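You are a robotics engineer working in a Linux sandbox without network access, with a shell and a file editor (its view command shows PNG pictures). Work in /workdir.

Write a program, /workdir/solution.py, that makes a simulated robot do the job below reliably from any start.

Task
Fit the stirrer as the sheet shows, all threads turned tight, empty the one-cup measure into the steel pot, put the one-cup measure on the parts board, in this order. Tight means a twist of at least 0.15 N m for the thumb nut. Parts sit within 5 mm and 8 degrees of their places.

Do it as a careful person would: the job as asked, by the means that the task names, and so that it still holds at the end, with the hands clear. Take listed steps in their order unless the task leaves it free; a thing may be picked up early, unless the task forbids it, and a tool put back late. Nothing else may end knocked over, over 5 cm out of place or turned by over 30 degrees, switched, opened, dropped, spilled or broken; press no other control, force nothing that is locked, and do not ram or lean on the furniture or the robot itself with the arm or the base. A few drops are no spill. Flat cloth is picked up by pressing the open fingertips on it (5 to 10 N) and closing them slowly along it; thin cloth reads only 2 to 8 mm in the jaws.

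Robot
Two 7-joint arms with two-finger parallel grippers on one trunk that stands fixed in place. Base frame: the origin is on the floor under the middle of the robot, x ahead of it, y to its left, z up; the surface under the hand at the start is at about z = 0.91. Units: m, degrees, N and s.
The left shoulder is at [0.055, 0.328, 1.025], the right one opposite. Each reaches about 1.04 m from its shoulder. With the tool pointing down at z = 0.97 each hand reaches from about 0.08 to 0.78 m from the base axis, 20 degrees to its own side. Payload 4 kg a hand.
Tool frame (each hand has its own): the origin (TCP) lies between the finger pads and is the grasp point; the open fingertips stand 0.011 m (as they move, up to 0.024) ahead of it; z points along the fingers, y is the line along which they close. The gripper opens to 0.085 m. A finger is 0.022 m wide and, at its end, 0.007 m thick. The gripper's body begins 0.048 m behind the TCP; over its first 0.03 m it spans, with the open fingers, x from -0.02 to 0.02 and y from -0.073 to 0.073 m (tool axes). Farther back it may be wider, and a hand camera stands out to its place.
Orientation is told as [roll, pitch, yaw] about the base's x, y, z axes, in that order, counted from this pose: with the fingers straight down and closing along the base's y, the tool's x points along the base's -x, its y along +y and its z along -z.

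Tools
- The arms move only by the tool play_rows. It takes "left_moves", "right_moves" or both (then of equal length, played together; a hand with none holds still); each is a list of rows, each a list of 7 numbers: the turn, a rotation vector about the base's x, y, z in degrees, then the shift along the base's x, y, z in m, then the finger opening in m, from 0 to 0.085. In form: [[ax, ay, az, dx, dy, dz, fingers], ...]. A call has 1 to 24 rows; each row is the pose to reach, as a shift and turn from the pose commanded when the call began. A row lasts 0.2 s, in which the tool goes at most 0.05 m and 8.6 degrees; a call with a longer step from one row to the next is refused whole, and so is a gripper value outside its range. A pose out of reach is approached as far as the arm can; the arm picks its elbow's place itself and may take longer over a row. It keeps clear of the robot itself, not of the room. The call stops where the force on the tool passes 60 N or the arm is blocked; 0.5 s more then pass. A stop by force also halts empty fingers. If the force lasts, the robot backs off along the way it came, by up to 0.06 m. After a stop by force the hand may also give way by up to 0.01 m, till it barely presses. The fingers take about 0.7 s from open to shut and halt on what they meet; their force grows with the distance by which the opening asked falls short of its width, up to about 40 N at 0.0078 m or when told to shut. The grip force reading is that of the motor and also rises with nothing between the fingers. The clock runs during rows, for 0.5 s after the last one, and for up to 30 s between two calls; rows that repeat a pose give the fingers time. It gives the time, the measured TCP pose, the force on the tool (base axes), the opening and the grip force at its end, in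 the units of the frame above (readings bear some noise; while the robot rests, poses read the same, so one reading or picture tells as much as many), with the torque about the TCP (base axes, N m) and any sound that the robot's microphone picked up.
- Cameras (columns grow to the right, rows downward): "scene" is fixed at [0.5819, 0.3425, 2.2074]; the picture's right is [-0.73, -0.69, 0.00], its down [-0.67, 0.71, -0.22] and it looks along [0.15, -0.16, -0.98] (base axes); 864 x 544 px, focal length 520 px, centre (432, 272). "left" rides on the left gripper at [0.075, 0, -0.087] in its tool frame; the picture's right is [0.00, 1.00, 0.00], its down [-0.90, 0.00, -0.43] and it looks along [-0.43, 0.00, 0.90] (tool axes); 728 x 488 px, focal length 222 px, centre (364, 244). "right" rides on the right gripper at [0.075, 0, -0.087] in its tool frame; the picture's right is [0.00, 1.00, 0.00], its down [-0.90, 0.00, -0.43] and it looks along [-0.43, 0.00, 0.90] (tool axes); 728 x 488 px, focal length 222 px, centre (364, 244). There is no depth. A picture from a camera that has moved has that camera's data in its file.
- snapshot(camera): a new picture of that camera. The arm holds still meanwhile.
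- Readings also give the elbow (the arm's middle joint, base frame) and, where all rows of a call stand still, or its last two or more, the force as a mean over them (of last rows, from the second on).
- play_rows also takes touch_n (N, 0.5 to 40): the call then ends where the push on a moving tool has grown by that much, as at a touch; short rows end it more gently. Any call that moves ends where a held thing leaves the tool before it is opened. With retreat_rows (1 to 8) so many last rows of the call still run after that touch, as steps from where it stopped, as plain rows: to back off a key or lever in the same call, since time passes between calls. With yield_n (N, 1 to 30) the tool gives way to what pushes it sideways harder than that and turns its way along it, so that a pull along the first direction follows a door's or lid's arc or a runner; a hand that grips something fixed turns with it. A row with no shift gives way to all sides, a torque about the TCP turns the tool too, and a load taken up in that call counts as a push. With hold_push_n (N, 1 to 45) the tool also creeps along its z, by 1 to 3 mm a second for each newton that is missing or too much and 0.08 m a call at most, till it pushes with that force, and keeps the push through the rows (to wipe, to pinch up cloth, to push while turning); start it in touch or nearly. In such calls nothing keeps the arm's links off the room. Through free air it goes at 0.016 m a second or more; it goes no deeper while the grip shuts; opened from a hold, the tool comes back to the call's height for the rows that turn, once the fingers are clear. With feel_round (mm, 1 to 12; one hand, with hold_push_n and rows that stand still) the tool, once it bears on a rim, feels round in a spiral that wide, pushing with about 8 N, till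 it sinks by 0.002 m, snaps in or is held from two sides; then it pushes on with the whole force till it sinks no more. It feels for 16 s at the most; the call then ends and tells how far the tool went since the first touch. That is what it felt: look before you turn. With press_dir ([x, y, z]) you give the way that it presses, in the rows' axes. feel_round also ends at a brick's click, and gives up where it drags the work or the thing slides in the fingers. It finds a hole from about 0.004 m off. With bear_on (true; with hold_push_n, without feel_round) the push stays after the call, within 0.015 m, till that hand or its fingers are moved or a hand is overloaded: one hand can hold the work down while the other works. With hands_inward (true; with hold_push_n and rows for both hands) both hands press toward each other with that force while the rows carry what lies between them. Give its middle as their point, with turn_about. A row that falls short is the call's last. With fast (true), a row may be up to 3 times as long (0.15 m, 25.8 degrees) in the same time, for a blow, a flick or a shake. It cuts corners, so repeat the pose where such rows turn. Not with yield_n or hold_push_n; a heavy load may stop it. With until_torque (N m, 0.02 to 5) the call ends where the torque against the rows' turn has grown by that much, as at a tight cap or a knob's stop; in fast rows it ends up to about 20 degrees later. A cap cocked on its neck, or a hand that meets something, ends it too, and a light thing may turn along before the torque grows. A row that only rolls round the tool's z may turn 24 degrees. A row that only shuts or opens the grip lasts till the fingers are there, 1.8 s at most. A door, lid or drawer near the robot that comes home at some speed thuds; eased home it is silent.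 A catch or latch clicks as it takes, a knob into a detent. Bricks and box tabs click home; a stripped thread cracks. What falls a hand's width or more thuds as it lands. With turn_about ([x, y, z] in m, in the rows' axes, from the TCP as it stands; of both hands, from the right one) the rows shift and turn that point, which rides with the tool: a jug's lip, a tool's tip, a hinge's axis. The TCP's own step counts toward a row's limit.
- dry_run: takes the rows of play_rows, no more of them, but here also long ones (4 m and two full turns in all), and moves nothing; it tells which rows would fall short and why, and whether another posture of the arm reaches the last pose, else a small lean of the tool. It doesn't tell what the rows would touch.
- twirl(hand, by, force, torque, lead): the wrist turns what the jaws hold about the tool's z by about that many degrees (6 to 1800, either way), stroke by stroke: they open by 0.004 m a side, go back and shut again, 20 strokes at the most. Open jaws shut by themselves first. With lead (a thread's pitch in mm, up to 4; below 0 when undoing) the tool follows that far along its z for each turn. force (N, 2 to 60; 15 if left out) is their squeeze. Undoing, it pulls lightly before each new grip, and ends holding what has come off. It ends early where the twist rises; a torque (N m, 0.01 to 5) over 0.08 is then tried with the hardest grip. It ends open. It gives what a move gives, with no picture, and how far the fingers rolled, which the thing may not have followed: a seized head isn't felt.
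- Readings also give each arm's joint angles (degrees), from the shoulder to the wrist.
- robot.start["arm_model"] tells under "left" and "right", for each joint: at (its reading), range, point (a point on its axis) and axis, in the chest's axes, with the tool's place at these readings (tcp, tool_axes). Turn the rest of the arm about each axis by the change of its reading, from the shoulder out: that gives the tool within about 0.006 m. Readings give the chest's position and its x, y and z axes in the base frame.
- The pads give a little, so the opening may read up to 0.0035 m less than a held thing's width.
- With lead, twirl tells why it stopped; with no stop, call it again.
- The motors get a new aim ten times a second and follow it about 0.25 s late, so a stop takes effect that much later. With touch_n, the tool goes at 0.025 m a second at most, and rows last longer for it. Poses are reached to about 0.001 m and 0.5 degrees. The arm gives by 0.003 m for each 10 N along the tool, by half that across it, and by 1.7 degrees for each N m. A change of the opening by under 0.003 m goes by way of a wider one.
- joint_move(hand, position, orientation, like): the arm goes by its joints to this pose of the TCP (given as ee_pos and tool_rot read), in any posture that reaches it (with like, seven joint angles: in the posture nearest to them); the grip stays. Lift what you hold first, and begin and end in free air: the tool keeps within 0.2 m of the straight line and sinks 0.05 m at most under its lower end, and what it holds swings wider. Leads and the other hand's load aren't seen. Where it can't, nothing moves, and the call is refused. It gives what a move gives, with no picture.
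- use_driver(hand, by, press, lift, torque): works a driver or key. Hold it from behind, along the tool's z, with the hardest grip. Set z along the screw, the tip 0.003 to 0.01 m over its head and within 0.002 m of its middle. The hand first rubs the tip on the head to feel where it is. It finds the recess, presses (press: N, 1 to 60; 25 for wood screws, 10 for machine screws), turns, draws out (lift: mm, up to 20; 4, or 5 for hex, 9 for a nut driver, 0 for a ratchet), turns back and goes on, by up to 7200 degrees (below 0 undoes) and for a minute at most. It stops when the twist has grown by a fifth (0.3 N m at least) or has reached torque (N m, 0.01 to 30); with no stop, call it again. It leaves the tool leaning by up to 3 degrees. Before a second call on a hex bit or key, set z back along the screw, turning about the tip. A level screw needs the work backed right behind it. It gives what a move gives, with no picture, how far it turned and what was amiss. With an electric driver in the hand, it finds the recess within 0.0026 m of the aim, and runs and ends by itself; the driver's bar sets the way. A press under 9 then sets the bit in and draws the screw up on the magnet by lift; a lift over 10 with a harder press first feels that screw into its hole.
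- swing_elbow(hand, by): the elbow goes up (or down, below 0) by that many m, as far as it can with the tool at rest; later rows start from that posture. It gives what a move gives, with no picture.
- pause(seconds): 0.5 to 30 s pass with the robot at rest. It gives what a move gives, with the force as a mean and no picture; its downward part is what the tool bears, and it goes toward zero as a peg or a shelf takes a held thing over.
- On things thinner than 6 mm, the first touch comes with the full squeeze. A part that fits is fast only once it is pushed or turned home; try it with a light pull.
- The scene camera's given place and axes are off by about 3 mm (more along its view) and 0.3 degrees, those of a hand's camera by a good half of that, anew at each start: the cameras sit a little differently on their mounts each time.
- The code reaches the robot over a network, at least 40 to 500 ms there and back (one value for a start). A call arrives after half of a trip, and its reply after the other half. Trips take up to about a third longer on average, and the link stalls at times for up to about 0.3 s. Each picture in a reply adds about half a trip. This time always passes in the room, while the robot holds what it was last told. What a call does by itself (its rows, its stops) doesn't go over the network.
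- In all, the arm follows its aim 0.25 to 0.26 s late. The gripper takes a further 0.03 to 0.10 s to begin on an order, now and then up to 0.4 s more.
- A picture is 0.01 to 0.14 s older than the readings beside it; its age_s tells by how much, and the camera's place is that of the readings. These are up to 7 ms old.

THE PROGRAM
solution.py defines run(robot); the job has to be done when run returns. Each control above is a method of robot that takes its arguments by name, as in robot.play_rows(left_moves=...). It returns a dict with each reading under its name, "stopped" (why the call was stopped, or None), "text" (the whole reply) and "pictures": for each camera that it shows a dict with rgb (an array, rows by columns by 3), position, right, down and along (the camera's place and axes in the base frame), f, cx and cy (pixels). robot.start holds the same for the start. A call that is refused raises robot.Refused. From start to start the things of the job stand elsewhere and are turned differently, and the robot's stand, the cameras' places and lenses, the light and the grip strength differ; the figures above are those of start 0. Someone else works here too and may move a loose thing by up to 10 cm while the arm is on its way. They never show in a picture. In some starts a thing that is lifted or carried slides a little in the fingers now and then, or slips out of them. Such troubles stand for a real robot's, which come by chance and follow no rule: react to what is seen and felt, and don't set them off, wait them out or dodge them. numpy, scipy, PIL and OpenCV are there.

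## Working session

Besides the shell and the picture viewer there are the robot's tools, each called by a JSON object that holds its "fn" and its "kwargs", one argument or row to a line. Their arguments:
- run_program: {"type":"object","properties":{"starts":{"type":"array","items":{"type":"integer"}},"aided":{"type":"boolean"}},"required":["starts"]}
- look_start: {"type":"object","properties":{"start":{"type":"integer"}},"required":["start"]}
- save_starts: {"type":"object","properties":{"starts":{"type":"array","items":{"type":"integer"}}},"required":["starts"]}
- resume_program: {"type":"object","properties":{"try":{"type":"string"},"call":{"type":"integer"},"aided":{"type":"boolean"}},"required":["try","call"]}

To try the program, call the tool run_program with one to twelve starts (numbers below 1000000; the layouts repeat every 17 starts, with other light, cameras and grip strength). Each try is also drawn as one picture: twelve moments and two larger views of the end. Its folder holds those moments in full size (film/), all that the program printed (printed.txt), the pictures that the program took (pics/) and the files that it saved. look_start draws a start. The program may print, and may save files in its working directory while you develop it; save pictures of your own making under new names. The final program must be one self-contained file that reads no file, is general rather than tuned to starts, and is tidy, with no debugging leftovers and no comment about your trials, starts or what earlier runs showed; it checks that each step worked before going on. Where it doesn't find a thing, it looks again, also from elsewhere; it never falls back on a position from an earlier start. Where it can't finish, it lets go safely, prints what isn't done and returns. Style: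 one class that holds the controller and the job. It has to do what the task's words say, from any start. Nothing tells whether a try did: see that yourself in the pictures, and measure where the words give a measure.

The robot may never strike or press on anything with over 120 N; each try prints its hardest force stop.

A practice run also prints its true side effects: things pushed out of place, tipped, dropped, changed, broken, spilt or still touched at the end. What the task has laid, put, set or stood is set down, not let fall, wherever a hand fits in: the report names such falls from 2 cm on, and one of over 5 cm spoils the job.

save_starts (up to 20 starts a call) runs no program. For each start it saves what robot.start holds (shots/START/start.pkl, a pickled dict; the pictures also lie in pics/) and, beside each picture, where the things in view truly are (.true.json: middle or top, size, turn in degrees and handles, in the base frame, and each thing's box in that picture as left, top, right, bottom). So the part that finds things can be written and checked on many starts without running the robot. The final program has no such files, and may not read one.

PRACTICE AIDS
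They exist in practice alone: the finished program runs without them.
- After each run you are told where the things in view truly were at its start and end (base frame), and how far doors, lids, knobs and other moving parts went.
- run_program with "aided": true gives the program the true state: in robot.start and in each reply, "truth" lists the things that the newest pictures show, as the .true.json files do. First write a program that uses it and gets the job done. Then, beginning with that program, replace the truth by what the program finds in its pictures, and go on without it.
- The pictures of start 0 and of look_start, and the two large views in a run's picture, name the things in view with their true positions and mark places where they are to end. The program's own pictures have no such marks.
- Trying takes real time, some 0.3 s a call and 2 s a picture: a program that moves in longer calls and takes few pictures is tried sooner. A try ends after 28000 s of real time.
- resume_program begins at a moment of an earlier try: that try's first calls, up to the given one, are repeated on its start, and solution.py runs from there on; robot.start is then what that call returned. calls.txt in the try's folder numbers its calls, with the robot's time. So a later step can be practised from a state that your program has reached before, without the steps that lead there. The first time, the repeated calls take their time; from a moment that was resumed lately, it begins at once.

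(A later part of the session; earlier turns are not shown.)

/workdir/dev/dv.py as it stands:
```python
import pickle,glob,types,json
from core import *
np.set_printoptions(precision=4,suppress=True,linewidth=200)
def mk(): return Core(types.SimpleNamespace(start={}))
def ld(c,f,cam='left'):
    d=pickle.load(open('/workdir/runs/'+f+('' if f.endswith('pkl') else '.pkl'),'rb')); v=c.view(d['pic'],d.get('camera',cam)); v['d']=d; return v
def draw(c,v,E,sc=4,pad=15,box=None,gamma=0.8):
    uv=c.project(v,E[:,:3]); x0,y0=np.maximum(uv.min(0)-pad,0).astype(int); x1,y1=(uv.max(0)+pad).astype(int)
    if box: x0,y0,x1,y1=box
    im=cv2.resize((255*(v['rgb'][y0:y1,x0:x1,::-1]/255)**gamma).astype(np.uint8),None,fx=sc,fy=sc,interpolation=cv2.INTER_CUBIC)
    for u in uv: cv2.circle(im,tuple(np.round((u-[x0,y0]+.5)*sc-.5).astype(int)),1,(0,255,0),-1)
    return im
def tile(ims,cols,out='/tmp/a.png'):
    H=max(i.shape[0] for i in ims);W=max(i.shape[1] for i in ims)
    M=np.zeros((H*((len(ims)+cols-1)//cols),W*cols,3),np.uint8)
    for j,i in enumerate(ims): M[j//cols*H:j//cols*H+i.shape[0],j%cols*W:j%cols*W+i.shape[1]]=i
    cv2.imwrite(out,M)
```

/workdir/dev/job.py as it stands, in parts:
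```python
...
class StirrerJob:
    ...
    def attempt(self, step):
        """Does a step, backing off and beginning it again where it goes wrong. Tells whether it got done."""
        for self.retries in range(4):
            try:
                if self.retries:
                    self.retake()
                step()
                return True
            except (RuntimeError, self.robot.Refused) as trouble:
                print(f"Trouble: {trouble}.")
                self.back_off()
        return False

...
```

```bash
cd /workdir/dev; cat h2.py; cat lg.sh; ./lg.sh 049_start244 '== align_stirrer' | cut -c1-200 | head -150
```

```text
import pickle, json, traceback
np.set_printoptions(precision=4,suppress=True,linewidth=250)
TRUE={'pot':'steel pot','board':'parts board','paddle':'stirring paddle','shaft':'stirring paddle','hex':'stirring paddle','stud':'stirring paddle','bridge':'stirrer bridge','hole':'stirrer bridge','crank':'crank arm','nut':'thumb nut','thermometer':'milk thermometer','stem':'milk thermometer','cup':'one-cup measure','handle':'steel pot'}
class Dev(StirrerJob):
    def __init__(s,robot):
        s.f=open('log.txt','w'); s.n=0; s.T={}; s.k=0
        super().__init__(robot); s.upd(robot.start)
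    def upd(s,o):
        for t in o.get('truth',[]):
            if 'centre' in t: s.T[t['name']]=dict(t,n=s.n)
    def log(s,*a): print(*a,file=s.f,flush=True)
    def state(s): return {k:v for k,v in s.__dict__.items() if k not in('robot','now','f','T','lastpic')}
    def call(s,name,**k):
        if s.now['t']>s.LIMIT: raise KeyError('dev time limit')
        o=super().call(name,**k); s.n+=1; s.upd(o)
        h='right' if ('right_moves' in k and 'left_moves' not in k) or k.get('hand')=='right' else 'left'
        if name=='pause': pass
        elif name not in('snapshot','dry_run'):
            extra=[l for l in o['text'].split('\n') if not l.startswith(('left_','right_','chest','t:','left joints','right joints'))]
            p,R=s.pose(h); import inspect
            who='<'.join(f.function for f in inspect.stack()[2:6] if f.function not in('run','<module>','attempt','wrapped','_run_code','run_path','_run_module_code'))
            s.log(' #%d'%s.n,who,h[0] if h=='right' else '','t%.0f'%o['t'],p,'az%.1f tl%.1f'%(azimuth_of(R),np.degrees(np.arccos(-R[2,2]))),'F',o[h+'_ft_force'],'T',o[h+'_wrist_torque'][2],'w',o[h+'_gripper_width'],*(['J',np.round(o[h+'_joint angles']).astype(int)] if 'cup' in who or name=='joint_move' else []),*[e.replace("(left hand): ","").replace("the force on the tool changed by as much as was asked; the commanded pose now lies on the row's line, as far along as the tool got","TOUCH").replace("the torque grew by the amount asked; the commanded pose is now the measured one","TORQUE")[:260] for e in extra])
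        else: s.lastpic=o
        return o
    def look(s,camera='left'):
        v=super().look(camera); o=s.lastpic; s.k+=1; name='p%03d'%s.n
        d={k:x for k,x in {**s.now,**o}.items() if k!='pictures'}; d['pic']=o['pictures'][camera]; d['camera']=camera; d['state']=s.state()
        pickle.dump(d,open(name+'.pkl','wb')); s.log(' #%d'%s.n,'PIC',camera); return v
    CHEAT=False
    def find(s,name,view,around,reach,*a,**k):
        r=super().find(name,view,around,reach,*a,**k)
        if r is None and s.CHEAT and TRUE[name] in s.T and reach!=0.008:
            t=s.T[TRUE[name]]; y=t['yaw']; c=vec(*t['centre'])+{'pot':-.0945,'cup':-.0435,'crank':.0227}.get(name,0)*heading(y)
            s.log('!! MISSED',name); print('MISSED',name,s.n); return at_height(c,around[2]),y
        return r
    SPY=False; LIMIT=1100
    def spy(s,tag):
        if not s.T: return 0
        s.call('snapshot',camera='left'); n,c,p=[s.T[k]['yaw'] for k in('thumb nut','crank arm','stirring paddle')]
        s.log('   SPY',tag,'nut-paddle %d crank-paddle %d paddle %d'%(wrap(n-p),wrap(c-p,60),p)); return wrap(c-p,60)
    def run_nut_down(s):
        s.spy('before run down'); super().run_nut_down(); s.spy('seated')

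    def true(s,name):
        t=s.T.get(TRUE.get(name))
        if not t: return ''
        c=vec(*t['centre']); y=t['yaw']; f,top=t['foot_top_z']
        c=c+{'pot':-.0945,'handle':-.0945,'cup':-.0435,'crank':.0227,'hole':.08}.get(name,0)*heading(y)
        return 'TRUE %s y%.0f tl%d z%.3f-%.3f%s'%(c[:2].round(4),y,t['tilt'],f,top,'' if t['n']==s.n else ' (old)')
    def note(s,name,place,axes,score,share):
        s.log('   >',name,place,'y%.1f tl%.1f'%(bearing(axes[:,0]),np.degrees(np.arccos(np.clip(axes[2,2],-1,1)))),'sc%.2f sh%.2f'%(score,share),s.true(name.split()[-1]))
for _n in 'prepare fit_paddle fit_bridge fit_crank start_nut centre_crank tighten_nut align_stirrer fit_thermometer empty_cup put_cup'.split():
    def _w(n):
        def wrapped(s,*a):
            if a: return getattr(StirrerJob,n)(s,*a)
            s.log('==',n,'from call',s.n); pickle.dump(s.state(),open('state_%s_%d.pkl'%(n,s.n),'wb'))
            try: return getattr(StirrerJob,n)(s)
            except Exception as e:
                s.log('!!',n,repr(e)); raise
            finally: s.log('   truth:',*['\n      '+k+' '+s.true(k) for k in('pot','paddle','bridge','crank','nut','thermometer','cup') if s.T and n in('tighten_nut','align_stirrer','put_cup')])
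        return wrapped
    setattr(Dev,_n,_w(_n))
STEPS='prepare fit_paddle fit_bridge fit_crank start_nut centre_crank tighten_nut align_stirrer fit_thermometer empty_cup put_cup'.split()
RESUME=None
def run(robot):
    s=Dev(robot)
    try:
        if RESUME is None: s.run()
        else:
            s.__dict__.update(pickle.loads(RESUME[1]))
            for n in STEPS[STEPS.index(RESUME[0]):]:
                if not s.attempt(getattr(s,n)) or n==RESUME[2]: break
    except (RuntimeError,KeyError) as e:
        print('FAILED',repr(e))
#!/bin/bash
# lg.sh run from-regex to-regex : compact log
sed -n "/$2/,/${3:-ZZZZ}/p" /workdir/runs/$1/log.txt | grep -v ' PIC ' | grep -v '^ #[0-9]* move<travel' | sed 's/<[a-z_<]* / /; s/  */ /g; s/\[ /[/g; s/ tl0.0//; s/ tl0 / /' | cut -c1-${4:-170}
== align_stirrer from call 202
 > pot [0.7213 0.2499 1.046 ] y0.0 sc0.00 sh0.76 TRUE [0.7206 0.2509] y-64 z0.928-1.072
 > crank [0.7481 0.2108 1.071 ] y-56.3 sc0.00 sh0.52 TRUE [0.7484 0.209 ] y-57 z1.063-1.107
 > shaft [0.7228 0.2487 1.062 ] y-56.3 sc0.00 sh0.52 TRUE [0.723 0.248] y-59 z0.933-1.081
 #205 move t470 [0.7171 0.2493 1.1027] az-3.3 tl40.0 F [0.3, 0.1, -0.9] T -0.03 w 0.0365
 #206 fingers t471 [0.717 0.2491 1.1029] az-3.3 tl40.0 F [-0.3, 0.2, 0.1] T -0.01 w 0.0262
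 #207 align_stirrer t473 [0.7151 0.25 1.1034] az-10.7 tl40.0 F [-0.5, -0.5, 0.3] T 0.0 w 0.0262
 #208 fingers t474 [0.7152 0.25 1.1038] az-10.7 tl40.0 F [0.0, 0.8, -1.0] T 0.03 w 0.0362
 #209 move t476 [0.7146 0.2507 1.1445] az-10.6 tl40.0 F [0.0, 0.3, 0.0] T -0.01 w 0.0362
 > pot [0.7213 0.2503 1.046 ] y0.0 sc0.00 sh0.81 TRUE [0.7206 0.2509] y-64 z0.928-1.072
 > crank [0.7409 0.2094 1.071 ] y-64.0 sc0.00 sh0.47 TRUE [0.741 0.2076] y-64 z1.063-1.107
 > shaft [0.721 0.2503 1.062 ] y-64.0 sc0.00 sh0.47 TRUE [0.721 0.249] y-67 z0.933-1.081
 truth: 
 pot TRUE [0.7206 0.2509] y-64 z0.928-1.072 
 paddle TRUE [0.721 0.249] y-67 z0.933-1.081 
 bridge TRUE [0.722 0.249] y25 z1.036-1.056 
 crank TRUE [0.741 0.2076] y-64 z1.063-1.107 
 nut TRUE [0.721 0.249] y-10 z1.071-1.087 
 thermometer TRUE [0.454 -0.262] y-87 tl2 z0.917-1.043 
 cup TRUE [0.4157 0.2248] y-5 z0.910-0.962
== fit_thermometer from call 211
 > bridge [0.7231 0.249 1.056 ] y25.4 sc0.64 sh1.00 TRUE [0.722 0.249] y25 z1.036-1.056
 > hole [0.795 0.2831 1.056 ] y0.0 sc0.37 sh0.00 TRUE [0.7945 0.2828] y25 z1.036-1.056
 > thermometer [0.7965 0.2869 1.076 ] y0.0 sc0.12 sh0.23 TRUE [0.454 -0.262] y-87 tl2 z0.917-1.043
 > thermometer [0.4584 -0.2659 1.0358] y0.0 sc0.70 sh0.92 TRUE [0.454 -0.262] y-87 tl2 z0.917-1.043
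 > thermometer [0.4563 -0.2628 1.041 ] y0.0 sc0.95 sh1.00 TRUE [0.454 -0.262] y-87 tl2 z0.917-1.043
 #218 move t488 [0.4521 -0.2562 1.0968] az-54.8 tl46.1 F [0.4, -0.7, 0.2] T 0.02 w 0.0605
 #219 grasp t491 [0.4525 -0.2557 1.0456] az-55.2 tl45.8 F [0.7, -0.5, -0.5] T -0.01 w 0.0605
 > thermometer [0.4565 -0.2629 1.041 ] y0.0 sc0.90 sh0.83 TRUE [0.454 -0.262] y-87 tl2 z0.917-1.043
 #221 move t492 [0.4517 -0.2564 1.0466] az-55.2 tl45.8 F [-0.8, 0.4, 0.6] T 0.0 w 0.0605
 #222 fingers t493 [0.4519 -0.2562 1.0465] az-55.2 tl46.1 F [-0.3, -0.4, 0.3] T -0.02 w 0.0374
 #223 move t496 [0.4529 -0.2563 1.1257] az-55.2 tl46.1 F [0.0, -0.5, -0.4] T 0.01 w 0.0374
 > held thermometer [0.5577 -0.0497 1.1957] y55.3 tl0.3 sc0.00 sh0.97 TRUE [0.555 -0.051] y-29 tl2 z1.069-1.195
 #226 move r t504 [0.5294 -0.1989 1.1493] az50.3 tl58.0 F [0.3, 0.8, 0.3] T 0.03 w 0.0853
 #227 move t505 [0.5501 -0.0499 1.1995] az0.1 tl45.9 F [0.0, 0.3, -1.0] T 0.01 w 0.0374
 > stem [0.5517 -0.048 1.0717] y-0.0 tl134.1 sc26.44 sh5.40 TRUE [0.555 -0.05 ] y-29 tl2 z1.068-1.195
 #229 move t508 [0.5489 -0.0494 1.2007] az-70.1 tl46.3 F [-0.6, -0.5, -0.2] T 0.0 w 0.0374
 > stem [0.547 -0.0553 1.0729] y-70.2 tl133.7 sc25.56 sh4.80 TRUE [0.551 -0.055] y-99 tl2 z1.070-1.196
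 #231 move r t513 [0.4207 -0.6402 1.1809] az-15.0 tl44.9 F [1.0, 0.1, -0.3] T -0.02 w 0.0853
 #233 move t520 [0.788 0.286 1.2026] az-8.4 tl48.9 F [0.4, 0.4, -0.3] T 0.0 w 0.0374
 #234 move t521 [0.7869 0.2851 1.1891] az-8.4 tl48.9 F [0.0, 0.4, -0.5] T 0.0 w 0.0374
 #235 settle t523 [0.7882 0.2825 1.1886] az-8.5 tl48.9 F [0.2, 0.7, 0.5] T 0.0 w 0.0374
 #236 settle t524 [0.7882 0.2826 1.1889] az-8.4 tl48.9 F [-0.3, -0.2, -0.8] T -0.03 w 0.0374
 #237 settle t526 [0.7871 0.2836 1.189 ] az-8.4 tl48.9 F [1.3, -0.1, -1.4] T -0.01 w 0.0374
 #238 settle t527 [0.7884 0.2838 1.1879] az-8.4 tl48.9 F [0.1, -0.5, -0.4] T 0.01 w 0.0374
 #239 lower t529 [0.7869 0.283 1.1868] az-8.4 tl48.9 F [-1.0, 0.5, 0.6] T 0.02 w 0.0374 stopped in row 5 TOUCH
 #240 move t530 [0.7875 0.2832 1.19 ] az-8.5 tl48.9 F [-0.7, 1.7, -0.4] T 0.01 w 0.0374
 #241 move t531 [0.7893 0.2841 1.1875] az-8.5 tl48.8 F [-0.5, 1.2, -1.0] T 0.0 w 0.0374
 #242 lower t533 [0.7896 0.2837 1.1869] az-8.4 tl48.9 F [0.7, 0.1, 0.1] T 0.01 w 0.0374 stopped in row 6 TOUCH
 #243 move t534 [0.7896 0.2841 1.189 ] az-8.5 tl48.8 F [-0.2, 0.3, 0.6] T 0.0 w 0.0374
 #244 move t535 [0.7876 0.2857 1.1881] az-8.5 tl49.1 F [0.3, 0.2, 0.3] T -0.03 w 0.0374
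 #245 settle t536 [0.7871 0.2866 1.1901] az-8.5 tl49.1 F [0.1, 0.4, -0.4] T -0.02 w 0.0374
 #246 settle t538 [0.7879 0.2854 1.1881] az-8.5 tl49.1 F [0.1, -1.0, 0.5] T -0.02 w 0.0374
 #247 settle t539 [0.7879 0.2857 1.1886] az-8.5 tl49.1 F [-1.2, -1.0, 0.0] T 0.01 w 0.0374
 #248 settle t541 [0.7871 0.2866 1.1883] az-8.5 tl49.1 F [0.4, 0.4, -0.1] T 0.02 w 0.0374
 #249 lower t543 [0.7868 0.2864 1.1867] az-8.4 tl49.1 F [0.0, -0.1, 1.1] T 0.0 w 0.0374 stopped in row 6 TOUCH
 #250 move t544 [0.787 0.2863 1.1897] az-8.5 tl49.1 F [0.1, 0.1, 0.5] T 0.01 w 0.0374
 #251 move t545 [0.7863 0.2837 1.188 ] az-8.4 tl48.8 F [-0.3, -0.4, 0.1] T -0.06 w 0.0374
 #252 lower t546 [0.7861 0.2837 1.1868] az-8.4 tl49.0 F [0.2, -0.2, 1.2] T 0.01 w 0.0374 stopped in row 6 TOUCH
 #253 move t547 [0.7865 0.2837 1.1897] az-8.4 tl49.0 F [0.2, -0.1, 0.4] T -0.02 w 0.0374
 #254 move t548 [0.7878 0.2832 1.1886] az-8.4 tl49.0 F [0.3, 0.1, -0.4] T -0.01 w 0.0374
 #255 settle t550 [0.7876 0.282 1.1878] az-8.4 tl49.0 F [0.5, -0.4, 0.0] T 0.02 w 0.0374
 #256 lower t551 [0.7874 0.2821 1.1869] az-8.4 tl49.0 F [0.0, 0.0, 0.4] T -0.01 w 0.0374 stopped in row 5 TOUCH
 #257 move t552 [0.7869 0.2821 1.1894] az-8.4 tl49.0 F [0.1, 0.3, -0.5] T 0.02 w 0.0374
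 #258 move t553 [0.7908 0.2837 1.1887] az-8.4 tl49.0 F [0.4, -0.8, -0.7] T -0.03 w 0.0374
 #259 lower t555 [0.7903 0.2844 1.1867] az-8.4 tl49.0 F [-0.4, 0.3, 0.7] T 0.0 w 0.0374 stopped in row 6 TOUCH
 #260 move t556 [0.7909 0.2846 1.19 ] az-8.4 tl49.0 F [0.3, 0.8, -0.9] T 0.02 w 0.0374
 #261 move t557 [0.7892 0.2857 1.1887] az-8.4 tl49.0 F [-0.3, 0.0, -0.2] T 0.01 w 0.0374
 #262 lower t559 [0.79 0.2858 1.1869] az-8.4 tl49.0 F [-1.2, -0.5, 0.5] T -0.01 w 0.0374 stopped in row 5 TOUCH
 #263 move t560 [0.7901 0.2858 1.1893] az-8.4 tl48.9 F [-0.5, 0.2, 1.0] T -0.01 w 0.0374
 #264 move t560 [0.788 0.2869 1.1892] az-8.4 tl49.0 F [-0.4, 0.4, -0.1] T -0.01 w 0.0374
 #265 settle t562 [0.7862 0.2874 1.1893] az-8.4 tl49.0 F [-1.0, -0.8, -0.3] T 0.0 w 0.0374
 #266 settle t564 [0.7878 0.2878 1.1886] az-8.4 tl49.0 F [0.0, 0.8, 0.1] T 0.0 w 0.0374
 #267 lower t565 [0.7872 0.2882 1.1868] az-8.4 tl49.2 F [0.3, -0.4, 0.9] T -0.06 w 0.0374 stopped in row 6 TOUCH
 #268 move t566 [0.7872 0.2881 1.189 ] az-8.4 tl49.2 F [0.8, -0.9, -0.2] T 0.04 w 0.0374
 #269 move t567 [0.7855 0.2862 1.1894] az-8.5 tl48.8 F [1.1, -0.7, -0.1] T 0.03 w 0.0374
 #270 settle t569 [0.786 0.2852 1.1889] az-8.5 tl48.7 F [1.1, 0.3, 0.0] T 0.02 w 0.0374
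 #271 lower t570 [0.7859 0.2853 1.1867] az-8.5 tl48.9 F [0.5, -0.3, 1.2] T 0.01 w 0.0374 stopped in row 6 TOUCH
 #272 move t572 [0.7868 0.2865 1.1898] az-8.5 tl48.7 F [0.6, 0.2, -0.2] T -0.02 w 0.0374
 #273 move t572 [0.7848 0.2841 1.1884] az-8.4 tl49.0 F [-0.5, 0.4, 0.4] T -0.01 w 0.0374
 #274 lower t574 [0.784 0.2831 1.1869] az-8.4 tl49.0 F [0.3, 0.0, 0.3] T -0.06 w 0.0374 stopped in row 6 TOUCH
 #275 move t575 [0.7842 0.2823 1.1895] az-8.4 tl49.0 F [1.3, 0.1, -0.3] T 0.03 w 0.0374
 #276 move t576 [0.7855 0.2824 1.1883] az-8.5 tl48.7 F [-1.0, -0.1, -0.3] T 0.01 w 0.0374
 #277 settle t578 [0.7863 0.2815 1.1878] az-8.5 tl48.7 F [-0.7, -0.1, -0.3] T 0.0 w 0.0374
 #278 lower t579 [0.7855 0.2817 1.1869] az-8.5 tl48.7 F [-0.3, -0.2, 0.6] T 0.01 w 0.0374 stopped in row 6 TOUCH
 #279 move t580 [0.7862 0.2806 1.1896] az-8.5 tl48.7 F [-0.1, -0.6, 0.4] T 0.03 w 0.0374
 #280 move t581 [0.787 0.2812 1.1883] az-8.5 tl49.0 F [-0.2, -0.3, 0.3] T 0.04 w 0.0374
 #281 settle t583 [0.7876 0.2817 1.1893] az-8.4 tl49.0 F [-1.1, -0.3, -0.5] T -0.02 w 0.0374
 #282 lower t585 [0.7873 0.2821 1.1868] az-8.4 tl49.0 F [-0.6, -0.5, 1.6] T 0.02 w 0.0374 stopped in row 6 TOUCH
 #283 move t586 [0.7881 0.2825 1.1895] az-8.5 tl48.9 F [-0.3, 0.1, -0.9] T -0.01 w 0.0374
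 #284 move t587 [0.7893 0.2821 1.1887] az-8.5 tl49.1 F [0.2, -0.5, -0.4] T -0.02 w 0.0374
 #285 settle t588 [0.7893 0.2819 1.1876] az-8.6 tl49.1 F [-0.9, 0.2, -1.1] T 0.0 w 0.0374
 #286 lower t590 [0.7887 0.2818 1.1867] az-8.5 tl49.2 F [0.1, 0.1, 0.0] T 0.02 w 0.0374 stopped in row 5 TOUCH
 #287 move t591 [0.7897 0.2819 1.1894] az-8.6 tl49.1 F [0.2, 0.5, 0.9] T -0.02 w 0.0374
!! fit_thermometer RuntimeError('the thermometer does not go into its place')
 truth:
 #288 move t593 [0.7895 0.2818 1.2295] az-8.6 tl49.1 F [-0.3, 0.5, -0.5] T 0.0 w 0.0374
== fit_thermometer from call 288
 > held thermometer [0.5556 -0.0498 1.1952] y54.9 tl0.6 sc0.00 sh0.58 TRUE [0.56 -0.05] y-28 tl4 z1.067-1.194
 #291 move r t601 [0.5311 -0.1995 1.1493] az49.9 tl57.9 F [0.5, 0.2, 1.1] T -0.03 w 0.0853
 #292 move t602 [0.5502 -0.0504 1.1999] az0.2 tl48.6 F [0.4, 0.4, -0.4] T -0.02 w 0.0374
 > stem [0.5627 -0.0542 1.0724] y0.4 tl131.4 sc23.31 sh-7.40 TRUE [0.561 -0.051] y-28 tl4 z1.067-1.194
 #294 move t606 [0.5508 -0.0504 1.2003] az-69.7 tl49.2 F [-0.3, 0.4, 0.2] T 0.02 w 0.0374
 > stem [0.5556 -0.0582 1.0728] y-69.8 tl130.8 sc23.31 sh-3.90 TRUE [0.555 -0.061] y-98 tl4 z1.068-1.195
 #296 move r t610 [0.4207 -0.6413 1.1818] az-14.7 tl44.9 F [0.6, 0.0, -0.7] T -0.02 w 0.0853
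 #298 move t618 [0.7903 0.2842 1.2041] az-8.4 tl45.3 F [-0.7, 0.6, -0.9] T 0.03 w 0.0374
 #299 move t618 [0.789 0.2836 1.1889] az-8.5 tl45.2 F [0.4, 0.0, -0.5] T 0.02 w 0.0374
 #300 settle t620 [0.7898 0.2839 1.1884] az-8.5 tl45.2 F [0.2, 0.9, -2.0] T 0.0 w 0.0374
 #301 lower t622 [0.7892 0.2838 1.1873] az-8.4 tl45.2 F [-0.9, -0.3, 1.7] T 0.03 w 0.0374 stopped in row 6 TOUCH
 #302 move t623 [0.7896 0.2826 1.1904] az-8.5 tl45.2 F [-0.2, 0.4, 0.4] T 0.01 w 0.0374
 #303 move t624 [0.79 0.2842 1.189 ] az-8.5 tl45.5 F [-0.5, 0.5, -0.5] T 0.0 w 0.0374
 #304 settle t625 [0.7906 0.2849 1.1883] az-8.4 tl45.5 F [0.3, -0.2, -0.4] T -0.01 w 0.0374
 #305 lower t627 [0.7906 0.2849 1.1874] az-8.4 tl45.5 F [0.1, 0.6, 0.8] T 0.01 w 0.0374 stopped in row 5 TOUCH
 #306 move t628 [0.7905 0.2846 1.1902] az-8.5 tl45.5 F [-0.2, -0.3, -0.3] T 0.03 w 0.0374
 #307 move t629 [0.7896 0.2848 1.1895] az-8.4 tl45.6 F [0.3, 0.2, 0.4] T 0.02 w 0.0374
 #308 settle t630 [0.7893 0.2849 1.1889] az-8.5 tl45.6 F [-0.7, 0.1, -0.8] T -0.01 w 0.0374
 #309 settle t632 [0.7891 0.285 1.1891] az-8.5 tl45.6 F [-0.1, 0.6, -0.4] T -0.04 w 0.0374
 #310 settle t633 [0.7891 0.285 1.1885] az-8.5 tl45.6 F [-0.7, -0.5, -0.2] T 0.02 w 0.0374
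 #311 settle t635 [0.7888 0.285 1.1891] az-8.5 tl45.6 F [-0.8, -1.2, -0.4] T 0.0 w 0.0374
 #312 lower t637 [0.7884 0.2846 1.1874] az-8.5 tl45.6 F [-0.5, -0.5, 0.3] T 0.01 w 0.0374 stopped in row 6 TOUCH
 #313 move t638 [0.7885 0.2846 1.1901] az-8.5 tl45.6 F [0.0, 1.0, 0.1] T 0.0 w 0.0374
 #314 move t639 [0.7874 0.2842 1.1894] az-8.5 tl45.2 F [-0.4, -0.1, 0.6] T 0.03 w 0.0374
 #315 settle t640 [0.7882 0.2833 1.1884] az-8.5 tl45.2 F [-0.1, 0.1, -1.8] T 0.0 w 0.0374
 #316 lower t642 [0.7879 0.2832 1.1876] az-8.4 tl45.2 F [0.5, -0.2, 0.0] T 0.02 w 0.0374 stopped in row 5 TOUCH
 #317 move t643 [0.7887 0.2834 1.1905] az-8.5 tl45.2 F [-0.2, -0.3, -0.5] T -0.01 w 0.0374
 #318 move t644 [0.7893 0.2826 1.1892] az-8.5 tl45.2 F [-0.2, 0.1, 0.0] T 0.0 w 0.0374
 #319 settle t645 [0.7897 0.2824 1.189 ] az-8.5 tl45.2 F [0.0, -0.3, -0.7] T 0.0 w 0.0374
 #320 lower t647 [0.7889 0.2817 1.1875] az-8.4 tl45.6 F [0.6, -0.1, 0.3] T 0.03 w 0.0374 stopped in row 5 TOUCH
 #321 move t648 [0.7887 0.2817 1.1902] az-8.4 tl45.4 F [0.3, 0.3, -0.3] T -0.02 w 0.0374
 #322 move t649 [0.7927 0.2839 1.1885] az-8.4 tl45.5 F [-0.2, 0.3, -1.0] T 0.0 w 0.0372
 #323 settle t650 [0.7922 0.2848 1.1898] az-8.4 tl45.5 F [-0.5, 0.0, 0.0] T 0.02 w 0.0372
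 #324 settle t652 [0.7919 0.2835 1.189 ] az-8.4 tl45.5 F [0.0, 0.6, -1.2] T 0.0 w 0.0372
 #325 lower t653 [0.7918 0.2824 1.1875] az-8.4 tl45.5 F [-0.1, 0.3, 0.8] T 0.0 w 0.0372 stopped in row 4 TOUCH
 #326 move t654 [0.7924 0.2818 1.1904] az-8.4 tl45.4 F [-0.3, 0.6, -0.4] T 0.02 w 0.0372
 #327 move t655 [0.791 0.2867 1.1891] az-8.4 tl45.5 F [-0.3, 0.2, -0.3] T 0.04 w 0.0372
 #328 settle t657 [0.7911 0.2869 1.1884] az-8.4 tl45.5 F [-0.4, 0.6, 0.3] T 0.01 w 0.0372
 #329 settle t658 [0.7905 0.2855 1.1887] az-8.4 tl45.5 F [1.0, 0.1, -0.7] T -0.03 w 0.0372
 #330 settle t660 [0.7906 0.2858 1.1886] az-8.4 tl45.5 F [0.3, 0.7, -1.0] T -0.04 w 0.0372
 #331 settle t662 [0.7919 0.2867 1.1887] az-8.4 tl45.5 F [-0.1, -0.6, 0.1] T 0.03 w 0.0372
 #332 lower t663 [0.7918 0.2865 1.1874] az-8.5 tl45.5 F [-0.8, 0.7, 1.3] T 0.02 w 0.0372 stopped in row 6 TOUCH
 #333 move t664 [0.7925 0.2857 1.1902] az-8.4 tl45.4 F [-1.2, 0.3, -0.5] T -0.02 w 0.0372
 #334 move t665 [0.7888 0.2867 1.1888] az-8.4 tl45.5 F [0.9, -0.4, -0.6] T -0.04 w 0.0372
 #335 lower t667 [0.7881 0.2868 1.1875] az-8.4 tl45.5 F [0.6, 1.1, 1.4] T 0.02 w 0.0372 stopped in row 5 TOUCH
 #336 move t668 [0.7886 0.2857 1.19 ] az-8.4 tl45.4 F [0.4, -0.1, -0.5] T 0.04 w 0.0372
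 #337 move t669 [0.7872 0.2867 1.1899] az-8.4 tl45.5 F [-0.5, -0.6, -0.3] T 0.01 w 0.0372
 #338 settle t670 [0.7873 0.2869 1.1892] az-8.4 tl45.5 F [0.5, -0.5, 0.3] T -0.04 w 0.0372
 #339 settle t672 [0.7865 0.2857 1.1895] az-8.4 tl45.5 F [-0.1, -0.9, -0.9] T 0.01 w 0.0372
 #340 settle t673 [0.7875 0.2859 1.1885] az-8.4 tl45.5 F [0.4, 0.1, 0.7] T 0.0 w 0.0372
 #341 settle t675 [0.7868 0.2867 1.1887] az-8.4 tl45.5 F [-0.4, -0.3, 0.0] T -0.02 w 0.0372
 #342 lower t676 [0.7863 0.2865 1.1874] az-8.4 tl45.5 F [-0.1, -0.7, 0.1] T -0.01 w 0.0372 stopped in row 4 TOUCH
```

```bash
cd /workdir/dev; ./lg.sh 049_start244 '== fit_thermometer' | grep -v -E '^ #[0-9]+ (move|settle) t' | awk '!/lower/ || c++%13==0' | cut -c1-170 | sed -n 8,80p; ls /workdir/runs/049_start244 | head -80 | tr '\n' ' '
```

```text
 > thermometer [0.4565 -0.2629 1.041 ] y0.0 sc0.90 sh0.83 TRUE [0.454 -0.262] y-87 tl2 z0.917-1.043
 #222 fingers t493 [0.4519 -0.2562 1.0465] az-55.2 tl46.1 F [-0.3, -0.4, 0.3] T -0.02 w 0.0374
 > held thermometer [0.5577 -0.0497 1.1957] y55.3 tl0.3 sc0.00 sh0.97 TRUE [0.555 -0.051] y-29 tl2 z1.069-1.195
 #226 move r t504 [0.5294 -0.1989 1.1493] az50.3 tl58.0 F [0.3, 0.8, 0.3] T 0.03 w 0.0853
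 > stem [0.5517 -0.048 1.0717] y-0.0 tl134.1 sc26.44 sh5.40 TRUE [0.555 -0.05 ] y-29 tl2 z1.068-1.195
 > stem [0.547 -0.0553 1.0729] y-70.2 tl133.7 sc25.56 sh4.80 TRUE [0.551 -0.055] y-99 tl2 z1.070-1.196
 #231 move r t513 [0.4207 -0.6402 1.1809] az-15.0 tl44.9 F [1.0, 0.1, -0.3] T -0.02 w 0.0853
 #239 lower t529 [0.7869 0.283 1.1868] az-8.4 tl48.9 F [-1.0, 0.5, 0.6] T 0.02 w 0.0374 stopped in row 5 TOUCH
!! fit_thermometer RuntimeError('the thermometer does not go into its place')
 truth:
== fit_thermometer from call 288
 > held thermometer [0.5556 -0.0498 1.1952] y54.9 tl0.6 sc0.00 sh0.58 TRUE [0.56 -0.05] y-28 tl4 z1.067-1.194
 #291 move r t601 [0.5311 -0.1995 1.1493] az49.9 tl57.9 F [0.5, 0.2, 1.1] T -0.03 w 0.0853
 > stem [0.5627 -0.0542 1.0724] y0.4 tl131.4 sc23.31 sh-7.40 TRUE [0.561 -0.051] y-28 tl4 z1.067-1.194
 > stem [0.5556 -0.0582 1.0728] y-69.8 tl130.8 sc23.31 sh-3.90 TRUE [0.555 -0.061] y-98 tl4 z1.068-1.195
 #296 move r t610 [0.4207 -0.6413 1.1818] az-14.7 tl44.9 F [0.6, 0.0, -0.7] T -0.02 w 0.0853
 #301 lower t622 [0.7892 0.2838 1.1873] az-8.4 tl45.2 F [-0.9, -0.3, 1.7] T 0.03 w 0.0374 stopped in row 6 TOUCH
!! fit_thermometer RuntimeError('the thermometer does not go into its place')
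 truth:
== fit_thermometer from call 361
 > held thermometer [0.5564 -0.0501 1.1937] y54.9 tl0.9 sc0.00 sh0.89 TRUE [0.558 -0.05 ] y-28 tl1 z1.067-1.192
 #364 move r t710 [0.5305 -0.1997 1.1503] az49.9 tl58.0 F [-0.7, -0.7, 0.7] T 0.01 w 0.0853
 > stem [0.5554 -0.0518 1.0721] y-0.0 tl134.6 sc26.06 sh-0.80 TRUE [0.557 -0.049] y-28 tl1 z1.068-1.193
 > stem [0.5506 -0.0568 1.0721] y-70.0 tl134.5 sc25.97 sh-1.40 TRUE [0.552 -0.057] y-98 tl2 z1.068-1.193
 #369 move r t718 [0.4195 -0.6404 1.1794] az-14.9 tl44.9 F [0.3, 0.3, -0.4] T -0.03 w 0.0853
 #375 lower t731 [0.7895 0.2833 1.1886] az-8.2 tl44.9 F [-1.1, -0.2, 0.7] T 0.03 w 0.0372 stopped in row 4 TOUCH
!! fit_thermometer RuntimeError('the thermometer does not go into its place')
 truth:
== fit_thermometer from call 424
 > held thermometer [0.5541 -0.0508 1.1907] y55.0 tl0.7 sc0.00 sh0.95 TRUE [0.558 -0.051] y-27 tl4 z1.065-1.192
 #427 move r t801 [0.5289 -0.2003 1.1493] az50.0 tl58.1 F [-0.8, -0.6, 0.1] T 0.03 w 0.0853
 > stem [0.5587 -0.0535 1.0681] y0.3 tl135.2 sc23.85 sh-5.60 TRUE [0.558 -0.051] y-27 tl4 z1.066-1.193
 > stem [0.5532 -0.055 1.0691] y-69.9 tl134.6 sc21.77 sh-2.80 TRUE [0.553 -0.057] y-97 tl4 z1.066-1.193
 #432 move r t810 [0.4206 -0.6368 1.1801] az-14.9 tl44.9 F [0.1, 0.2, 0.0] T -0.01 w 0.0853
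 #440 lower t826 [0.7905 0.2832 1.1905] az-8.4 tl42.7 F [0.8, 0.0, 0.0] T 0.0 w 0.0372 stopped in row 6 TOUCH
!! fit_thermometer RuntimeError('the thermometer does not go into its place')
 truth:
 #501 lower t915 [0.452 -0.257 1.0574] az-55.1 tl46.2 F [0.0, -0.6, -1.8] T -0.01 w 0.0369
 #503 fingers t919 [0.4525 -0.2566 1.0476] az-55.1 tl46.0 F [-0.7, 0.5, 0.0] T 0.01 w 0.0604
calls.txt film film.png log.txt p005.pkl p007.pkl p008.pkl p009.pkl p011.pkl p013.pkl p015.pkl p018.pkl p024.pkl p032.pkl p034.pkl p036.pkl p039.pkl p045.pkl p052.pkl p054.pkl p056.pkl p058.pkl p061.pkl p067.pkl p074.pkl p076.pkl p078.pkl p081.pkl p087.pkl p111.pkl p184.pkl p189.pkl p192.pkl p204.pkl p211.pkl p213.pkl p215.pkl p217.pkl p220.pkl p225.pkl p228.pkl p230.pkl p290.pkl p293.pkl p295.pkl p363.pkl p366.pkl p368.pkl p426.pkl p429.pkl p431.pkl pics printed.txt solution.py state_align_stirrer_202.pkl state_centre_crank_176.pkl state_fit_bridge_32.pkl state_fit_crank_50.pkl state_fit_paddle_11.pkl state_fit_thermometer_211.pkl state_fit_thermometer_288.pkl state_fit_thermometer_361.pkl state_fit_thermometer_424.pkl state_prepare_0.pkl state_start_nut_72.pkl state_tighten_nut_189.pkl 
```

```bash
cd /workdir/dev; for r in /workdir/runs/04[1-9]_start*; do if [ -f $r/log.txt ]; then n=$(sed -n '/== fit_thermometer/,/== empty_cup/p' $r/log.txt | grep -c 'lower<feed'); echo -n "$(basename $r):$n "; fi; done; echo; ./lg.sh 049_start249 '== start_nut' | cut -c1-170 | head -70
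```

```text
041_start204:1 041_start205:1 041_start206:1 041_start207:1 041_start208:1 041_start209:14 041_start210:1 041_start211:1 041_start212:1 041_start213:0 041_start214:1 041_start215:1 042_start216:0 042_start217:0 043_start218:0 044_start219:0 045_start215:0 045_start220:0 046_start212:0 046_start215:0 046_start216:0 048_start236:1 048_start241:1 049_start241:1 049_start243:1 049_start244:52 049_start245:1 049_start246:1 049_start247:1 049_start248:1 049_start249:0 
== start_nut from call 86
 > stud [0.7703 0.3012 1.081 ] y0.0 sc0.98 sh1.00 TRUE [0.77 0.301] y-62 z0.933-1.081
 > nut [0.4961 -0.0597 0.934 ] y0.0 sc0.87 sh1.00 TRUE [0.495 -0.06 ] y-88 z0.918-0.934
 > nut [0.4955 -0.0594 0.934 ] y0.0 sc0.90 sh1.00 TRUE [0.495 -0.06 ] y-88 z0.918-0.934
 #93 move t198 [0.4934 -0.0535 1.0604] az-70.0 tl40.1 F [-0.3, 0.6, -0.7] T 0.02 w 0.0452
 #94 grasp t204 [0.4935 -0.0538 0.9465] az-70.0 tl40.1 F [-0.2, 0.7, 0.1] T 0.01 w 0.0452
 > nut [0.4953 -0.059 0.934 ] y0.0 sc0.87 sh0.89 TRUE [0.495 -0.06 ] y-88 z0.918-0.934
 #96 move t205 [0.4931 -0.0533 0.9472] az-70.0 tl40.2 F [1.1, -1.2, -0.4] T -0.02 w 0.0452
 #97 fingers t206 [0.4931 -0.0533 0.9471] az-70.0 tl40.2 F [0.0, 0.0, 0.9] T -0.02 w 0.0252
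 #98 move t208 [0.4936 -0.0527 0.9774] az-70.0 tl40.2 F [-0.2, -0.9, 0.7] T 0.01 w 0.0252
!! start_nut RuntimeError('the nut left the fingers')
 truth:
 #100 fingers t213 [0.5946 0.1077 1.1561] az-27.6 tl40.0 F [-0.1, 0.0, 1.4] T -0.03 w 0.0357
 #101 move t215 [0.5947 0.1076 1.196 ] az-27.6 tl40.0 F [0.0, 0.4, 0.6] T -0.01 w 0.0357
== start_nut from call 101
 > stud [0.7705 0.3015 1.081 ] y0.0 sc0.97 sh1.00 TRUE [0.77 0.301] y-62 z0.933-1.081
 > nut [0.6948 -0.0005 0.934 ] y0.0 sc0.92 sh0.61 TRUE [0.697 0.001] y-172 tl90 z0.907-0.938
 > nut [0.6973 -0. 0.926 ] y0.0 sc0.86 sh0.56 TRUE [0.697 0.001] y-172 tl90 z0.907-0.938
 #108 move t228 [0.6938 0.0038 1.06 ] az-50.1 tl39.9 F [-0.3, 0.6, 0.6] T -0.02 w 0.0451
 #109 grasp t233 [0.6938 0.0051 0.9431] az-50.1 tl39.9 F [0.6, 0.6, -0.4] T -0.03 w 0.0451
 #110 grasp t234 [0.694 0.0049 0.9387] az-50.1 tl39.9 F [0.5, -0.7, 0.7] T -0.01 w 0.0451
 > nut [0.6969 0.0023 0.926 ] y0.0 sc0.73 sh0.47 TRUE [0.697 0.001] y-172 tl90 z0.907-0.938
 #112 move t235 [0.6922 0.0067 0.9385] az-49.6 tl39.9 F [0.2, 0.1, 0.2] T -0.01 w 0.0451
 #113 fingers t236 [0.6923 0.0068 0.9386] az-49.6 tl39.9 F [-0.2, 0.9, -0.5] T 0.0 w 0.0295
!! start_nut RuntimeError('the fingers did not close properly on the nut')
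 truth:
 #114 fingers t237 [0.6923 0.0068 0.9386] az-49.6 tl39.9 F [-0.6, -0.2, -0.1] T 0.01 w 0.0452
 #115 move t239 [0.6917 0.0068 0.9795] az-49.6 tl39.9 F [-0.1, 0.2, -0.6] T -0.01 w 0.0452
== start_nut from call 115
 > stud [0.7703 0.3011 1.081 ] y0.0 sc0.97 sh1.00 TRUE [0.77 0.301] y-62 z0.933-1.081
 > nut [0.6959 -0.0005 0.934 ] y0.0 sc0.91 sh0.67 TRUE [0.697 0.001] y-173 tl90 z0.907-0.938
 > nut [0.6977 0.0006 0.926 ] y0.0 sc0.87 sh0.67 TRUE [0.697 0.001] y-173 tl90 z0.907-0.938
 #122 move t251 [0.6925 0.0024 1.0596] az-29.9 tl39.9 F [-0.9, -0.3, 0.4] T 0.02 w 0.0451
 #123 grasp t257 [0.6928 0.0039 0.9439] az-29.9 tl40.2 F [0.5, 0.4, -0.1] T -0.01 w 0.0451
 #124 grasp t258 [0.6928 0.0037 0.9389] az-29.9 tl40.1 F [-0.6, 0.7, 0.4] T -0.03 w 0.0451
 > nut [0.6971 0.0026 0.926 ] y0.0 sc0.71 sh0.42 TRUE [0.697 0.001] y-173 tl90 z0.907-0.938
 #126 move t259 [0.692 0.0054 0.9395] az-29.9 tl39.9 F [-0.2, 0.1, 0.0] T -0.02 w 0.0451
 #127 fingers t260 [0.6922 0.0057 0.9398] az-30.5 tl39.9 F [0.2, 0.5, 0.1] T 0.05 w 0.0272
 #128 move t262 [0.6925 0.0054 0.9699] az-30.4 tl40.0 F [-0.2, -0.6, 0.5] T 0.01 w 0.0272
 > held nut [0.7474 0.3466 1.141 ] y64.5 tl0.3 sc0.00 sh0.36 TRUE [0.747 0.347] y-110 tl90 z1.121-1.155
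 > pot [0.7706 0.3003 1.046 ] y0.0 sc0.00 sh0.72 TRUE [0.7696 0.3009] y-64 z0.928-1.072
 #132 move t270 [0.7654 0.2976 1.145 ] az33.9 tl39.8 F [-0.4, 0.3, 0.4] T 0.03 w 0.0267
 #133 move t272 [0.7661 0.299 1.1141] az33.8 tl40.0 F [0.4, -0.4, 0.4] T 0.01 w 0.0267
 #134 settle t274 [0.7655 0.2972 1.117 ] az33.9 tl40.1 F [-0.8, 0.0, -0.3] T -0.04 w 0.0267
 #135 settle t275 [0.7655 0.2974 1.1162] az33.9 tl40.1 F [-0.9, -0.3, 0.8] T 0.03 w 0.0267
 #136 settle t277 [0.7654 0.298 1.1164] az33.9 tl40.1 F [-0.2, -0.6, -0.7] T -0.01 w 0.0267
 #137 lower t279 [0.7652 0.2981 1.1096] az33.8 tl40.0 F [-0.2, -0.3, 0.8] T 0.01 w 0.0162 stopped in row 9 TOUCH
 #138 move t280 [0.7652 0.2979 1.116 ] az33.9 tl40.1 F [-0.1, 0.4, 0.1] T -0.01 w 0.0162
 #139 move t281 [0.7667 0.2982 1.116 ] az33.9 tl40.1 F [-0.9, 0.2, -0.6] T 0.02 w 0.0162
 #140 lower t284 [0.7661 0.2982 1.1082] az33.8 tl40.1 F [-0.1, -0.1, 0.8] T 0.0 w 0.0162 stopped in row 11 TOUCH
 #141 start_nut t287 [0.7678 0.3036 1.0985] az-38.2 tl40.9 F [1.7, -0.1, 7.8] T 0.06 w 0.0162
 #142 press t289 [0.7672 0.3032 1.0989] az-38.4 tl40.2 F [-0.1, 0.0, 0.4] T 0.01 w 0.0162
 #143 fingers t290 [0.7666 0.3045 1.0987] az-38.3 tl39.9 F [-0.5, 0.0, 0.9] T -0.01 w 0.0366
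 #144 move t292 [0.7668 0.3043 1.1385] az-38.4 tl39.9 F [-0.1, 0.0, -0.4] T -0.01 w 0.0366
 truth:
 SPY before run down nut-paddle 143 crank-paddle -1 paddle -61
 > pot [0.77 0.3006 1.046 ] y0.0 sc0.00 sh0.81 TRUE [0.7696 0.3009] y-64 z0.928-1.072
 > crank [0.7913 0.2614 1.071 ] y-57.3 sc0.00 sh0.57 TRUE [0.7907 0.26 ] y-62 tl16 z1.048-1.111
 > shaft [0.7667 0.2997 1.062 ] y-57.3 sc0.00 sh0.57 TRUE [0.765 0.303] y-61 z0.933-1.081
 #148 move t298 [0.7622 0.2964 1.1024] az33.6 tl40.1 F [-0.4, 0.1, -0.5] T 0.0 w 0.036
 #149 fingers t299 [0.7618 0.2973 1.1025] az33.6 tl40.1 F [0.4, -0.3, -0.4] T 0.0 w 0.0055
 #150 fingers t300 [0.7618 0.2973 1.1025] az33.6 tl40.1 F [0.3, 1.2, -0.1] T 0.0 w 0.0361
 #151 move t302 [0.7617 0.2966 1.1426] az33.6 tl40.1 F [0.1, 0.6, -0.4] T -0.03 w 0.0361
 SPY before run down nut-paddle 143 crank-paddle -1 paddle -61
 > pot [0.77 0.3004 1.046 ] y0.0 sc0.00 sh0.79 TRUE [0.7696 0.3009] y-64 z0.928-1.072
 > crank [0.7916 0.2592 1.071 ] y-59.3 sc0.00 sh0.45 TRUE [0.7917 0.257 ] y-62 tl16 z1.048-1.111
 > shaft [0.7684 0.2984 1.062 ] y-59.3 sc0.00 sh0.45 TRUE [0.767 0.301] y-61 z0.933-1.081
 #155 move t308 [0.763 0.2959 1.1022] az33.5 tl40.3 F [0.4, -0.3, -0.4] T 0.0 w 0.0364
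 #156 fingers t309 [0.7629 0.296 1.1023] az33.5 tl40.3 F [-1.0, 0.2, -0.4] T -0.02 w 0.0055
 #157 fingers t310 [0.763 0.296 1.1023] az33.5 tl40.3 F [0.7, -0.3, 0.0] T 0.01 w 0.0357
```

```bash
cd /workdir/dev; ./lg.sh 041_start209 '== fit_thermometer' '== empty_cup' | grep -E 'held|stem|!!|hole|thermometer \[' | cut -c1-170; cat /workdir/runs/041_start209/printed.txt /workdir/runs/049_start244/printed.txt; cat d2.py; for r in /workdir/runs/04[1-9]_start*; do echo "$(basename $r): $(grep -h Trouble $r/printed.txt | sort | uniq -c | tr -s ' \n' ' ' | sed 's/Trouble: //g')"; done | grep -v ': $'
```

```text
 > hole [0.7913 0.3365 1.056 ] y0.0 sc0.22 sh1.00 TRUE [0.7913 0.3363] y27 z1.036-1.056
 > thermometer [0.7869 0.3362 1.076 ] y0.0 sc0.22 sh0.17 TRUE [0.459 -0.13 ] y-86 tl2 z0.917-1.043
 > thermometer [0.4621 -0.1342 1.0356] y0.0 sc0.68 sh0.98 TRUE [0.459 -0.13 ] y-86 tl2 z0.917-1.043
 > thermometer [0.4604 -0.1307 1.041 ] y0.0 sc0.94 sh1.00 TRUE [0.459 -0.13 ] y-86 tl2 z0.917-1.043
 > thermometer [0.4604 -0.1305 1.041 ] y0.0 sc0.92 sh0.85 TRUE [0.459 -0.13 ] y-86 tl2 z0.917-1.043
 > held thermometer [0.5598 -0.0491 1.191 ] y55.0 tl0.1 sc0.00 sh0.85 TRUE [0.557 -0.05 ] y-32 tl3 z1.069-1.196
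 > stem [0.5537 -0.0483 1.0705] y0.1 tl134.0 sc24.84 sh5.40 TRUE [0.557 -0.05 ] y-32 tl3 z1.072-1.198
 > stem [0.5512 -0.0581 1.0694] y-70.1 tl134.0 sc24.40 sh4.40 TRUE [0.554 -0.057] y-101 tl3 z1.071-1.197
!! fit_thermometer RuntimeError('the thermometer does not go into its place')
 > held thermometer [0.559 -0.0502 1.1965] y55.0 tl0.4 sc0.00 sh0.84 TRUE [0.563 -0.05 ] y-28 tl3 z1.072-1.199
 > stem [0.5662 -0.0532 1.0714] y0.3 tl131.2 sc24.67 sh-8.70 TRUE [0.562 -0.05 ] y-28 tl4 z1.070-1.197
 > stem [0.556 -0.0584 1.0694] y-70.1 tl131.3 sc23.90 sh-4.10 TRUE [0.554 -0.061] y-99 tl3 z1.068-1.195
 > hole [0.7909 0.3357 1.056 ] y0.0 sc0.10 sh0.38 TRUE [0.7909 0.3351] y26 z1.036-1.056
 > thermometer [0.7906 0.3345 1.0698] y0.0 sc0.84 sh0.90 TRUE [0.791 0.335] y-33 z0.952-1.076
!! fit_thermometer RuntimeError('the thermometer is not to be seen in its place')
 > hole [0.7912 0.3358 1.056 ] y0.0 sc0.07 sh0.38 TRUE [0.7909 0.3351] y26 z1.036-1.056
 > thermometer [0.7908 0.3346 1.0702] y0.0 sc0.87 sh0.92 TRUE [0.791 0.335] y-33 z0.952-1.076
Trouble: the thermometer does not go into its place.
Trouble: the thermometer is not to be seen in its place.
Done.
Trouble: the thermometer does not go into its place.
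Trouble: the thermometer does not go into its place.
Trouble: the thermometer does not go into its place.
Trouble: the thermometer does not go into its place.
Not done: put the thermometer in; empty the measure into the pot; put the measure on the parts board.
import pickle,glob,types,json,time
from job import *
from dv import tile
np.set_printoptions(precision=4,suppress=True,linewidth=200)
class Off(StirrerJob):
    def note(s,name,place,axes,score,share): print('   >',name,place,'y%.1f tl%.1f'%(bearing(axes[:,0]),np.degrees(np.arccos(np.clip(axes[2,2],-1,1)))),'sc%.2f sh%.2f'%(score,share))
def ld(f,cam='left'):
    f=sorted(glob.glob('/workdir/runs/'+f+('' if f.endswith('pkl') else '.pkl')))[-1]
    d=pickle.load(open(f,'rb')); d.setdefault('left_gripper_width',0.085); d.setdefault('right_gripper_width',0.085); c=Off(types.SimpleNamespace(start=d))
    if 'state' in d: c.__dict__.update(d['state'])
    else: c.mount['left']=(MOUNT_AT+[.0004,-.0002,-.0025],turn([-.02,0,.06])@MOUNT_AXES)
    v=c.view(d['pic'],d.get('camera',cam)); v['d']=d; return c,v
def draw(c,v,E,sc=4,pad=15,box=None,gamma=0.8):
    uv=c.project(v,E[:,:3]); x0,y0=np.maximum(uv.min(0)-pad,0).astype(int); x1,y1=(uv.max(0)+pad).astype(int)
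    if box: x0,y0,x1,y1=box
    im=cv2.resize((255*(v['rgb'][y0:y1,x0:x1,::-1]/255)**gamma).astype(np.uint8),None,fx=sc,fy=sc,interpolation=cv2.INTER_CUBIC)
    for u in uv: cv2.circle(im,tuple(np.round((u-[x0,y0]+.5)*sc-.5).astype(int)),1,(0,255,0),-1)
    return im
041_start204:  1 the nut has slid in the fingers. 1 the nut is not where it was. 
041_start209:  1 the thermometer does not go into its place. 1 the thermometer is not to be seen in its place. 
041_start213:  3 the bridge is not where it was. 1 the left hand did not get where it should (out of reach). 
042_start216:  1 the fallen crank does not stay in its place. 1 the fingers did not close properly on the fallen crank. 2 the left hand did not get where it should (out of reach). 
042_start217:  1 the fallen crank does not stay in its place. 2 the fallen crank is not where it was. 1 the left hand did not get where it should (out of reach). 
044_start219:  4 the left hand did not get where it should (out of reach). 
045_start215:  1 the fallen crank does not stay in its place. 3 the fallen crank is not where it was. 
045_start220:  1 the fallen crank is not where it was. 
047_start236:  1 the nut is not where it was. 
047_start241:  1 the bridge did not go down over the shaft. 1 the crank does not go into its place. 1 the crank left the fingers. 2 the fallen crank is not where it was. 
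048_start236:  1 the bridge left the fingers. 
049_start241:  1 the crank left the fingers. 2 the paddle did not reach the pot's floor. 
049_start243:  1 the cup does not stand on the board. 
049_start244:  4 the thermometer does not go into its place. 
049_start246:  1 the crank left the fingers. 
049_start249:  1 the bridge left the fingers. 5 the fingers did not close properly on the nut. 1 the nut left the fingers. 
```

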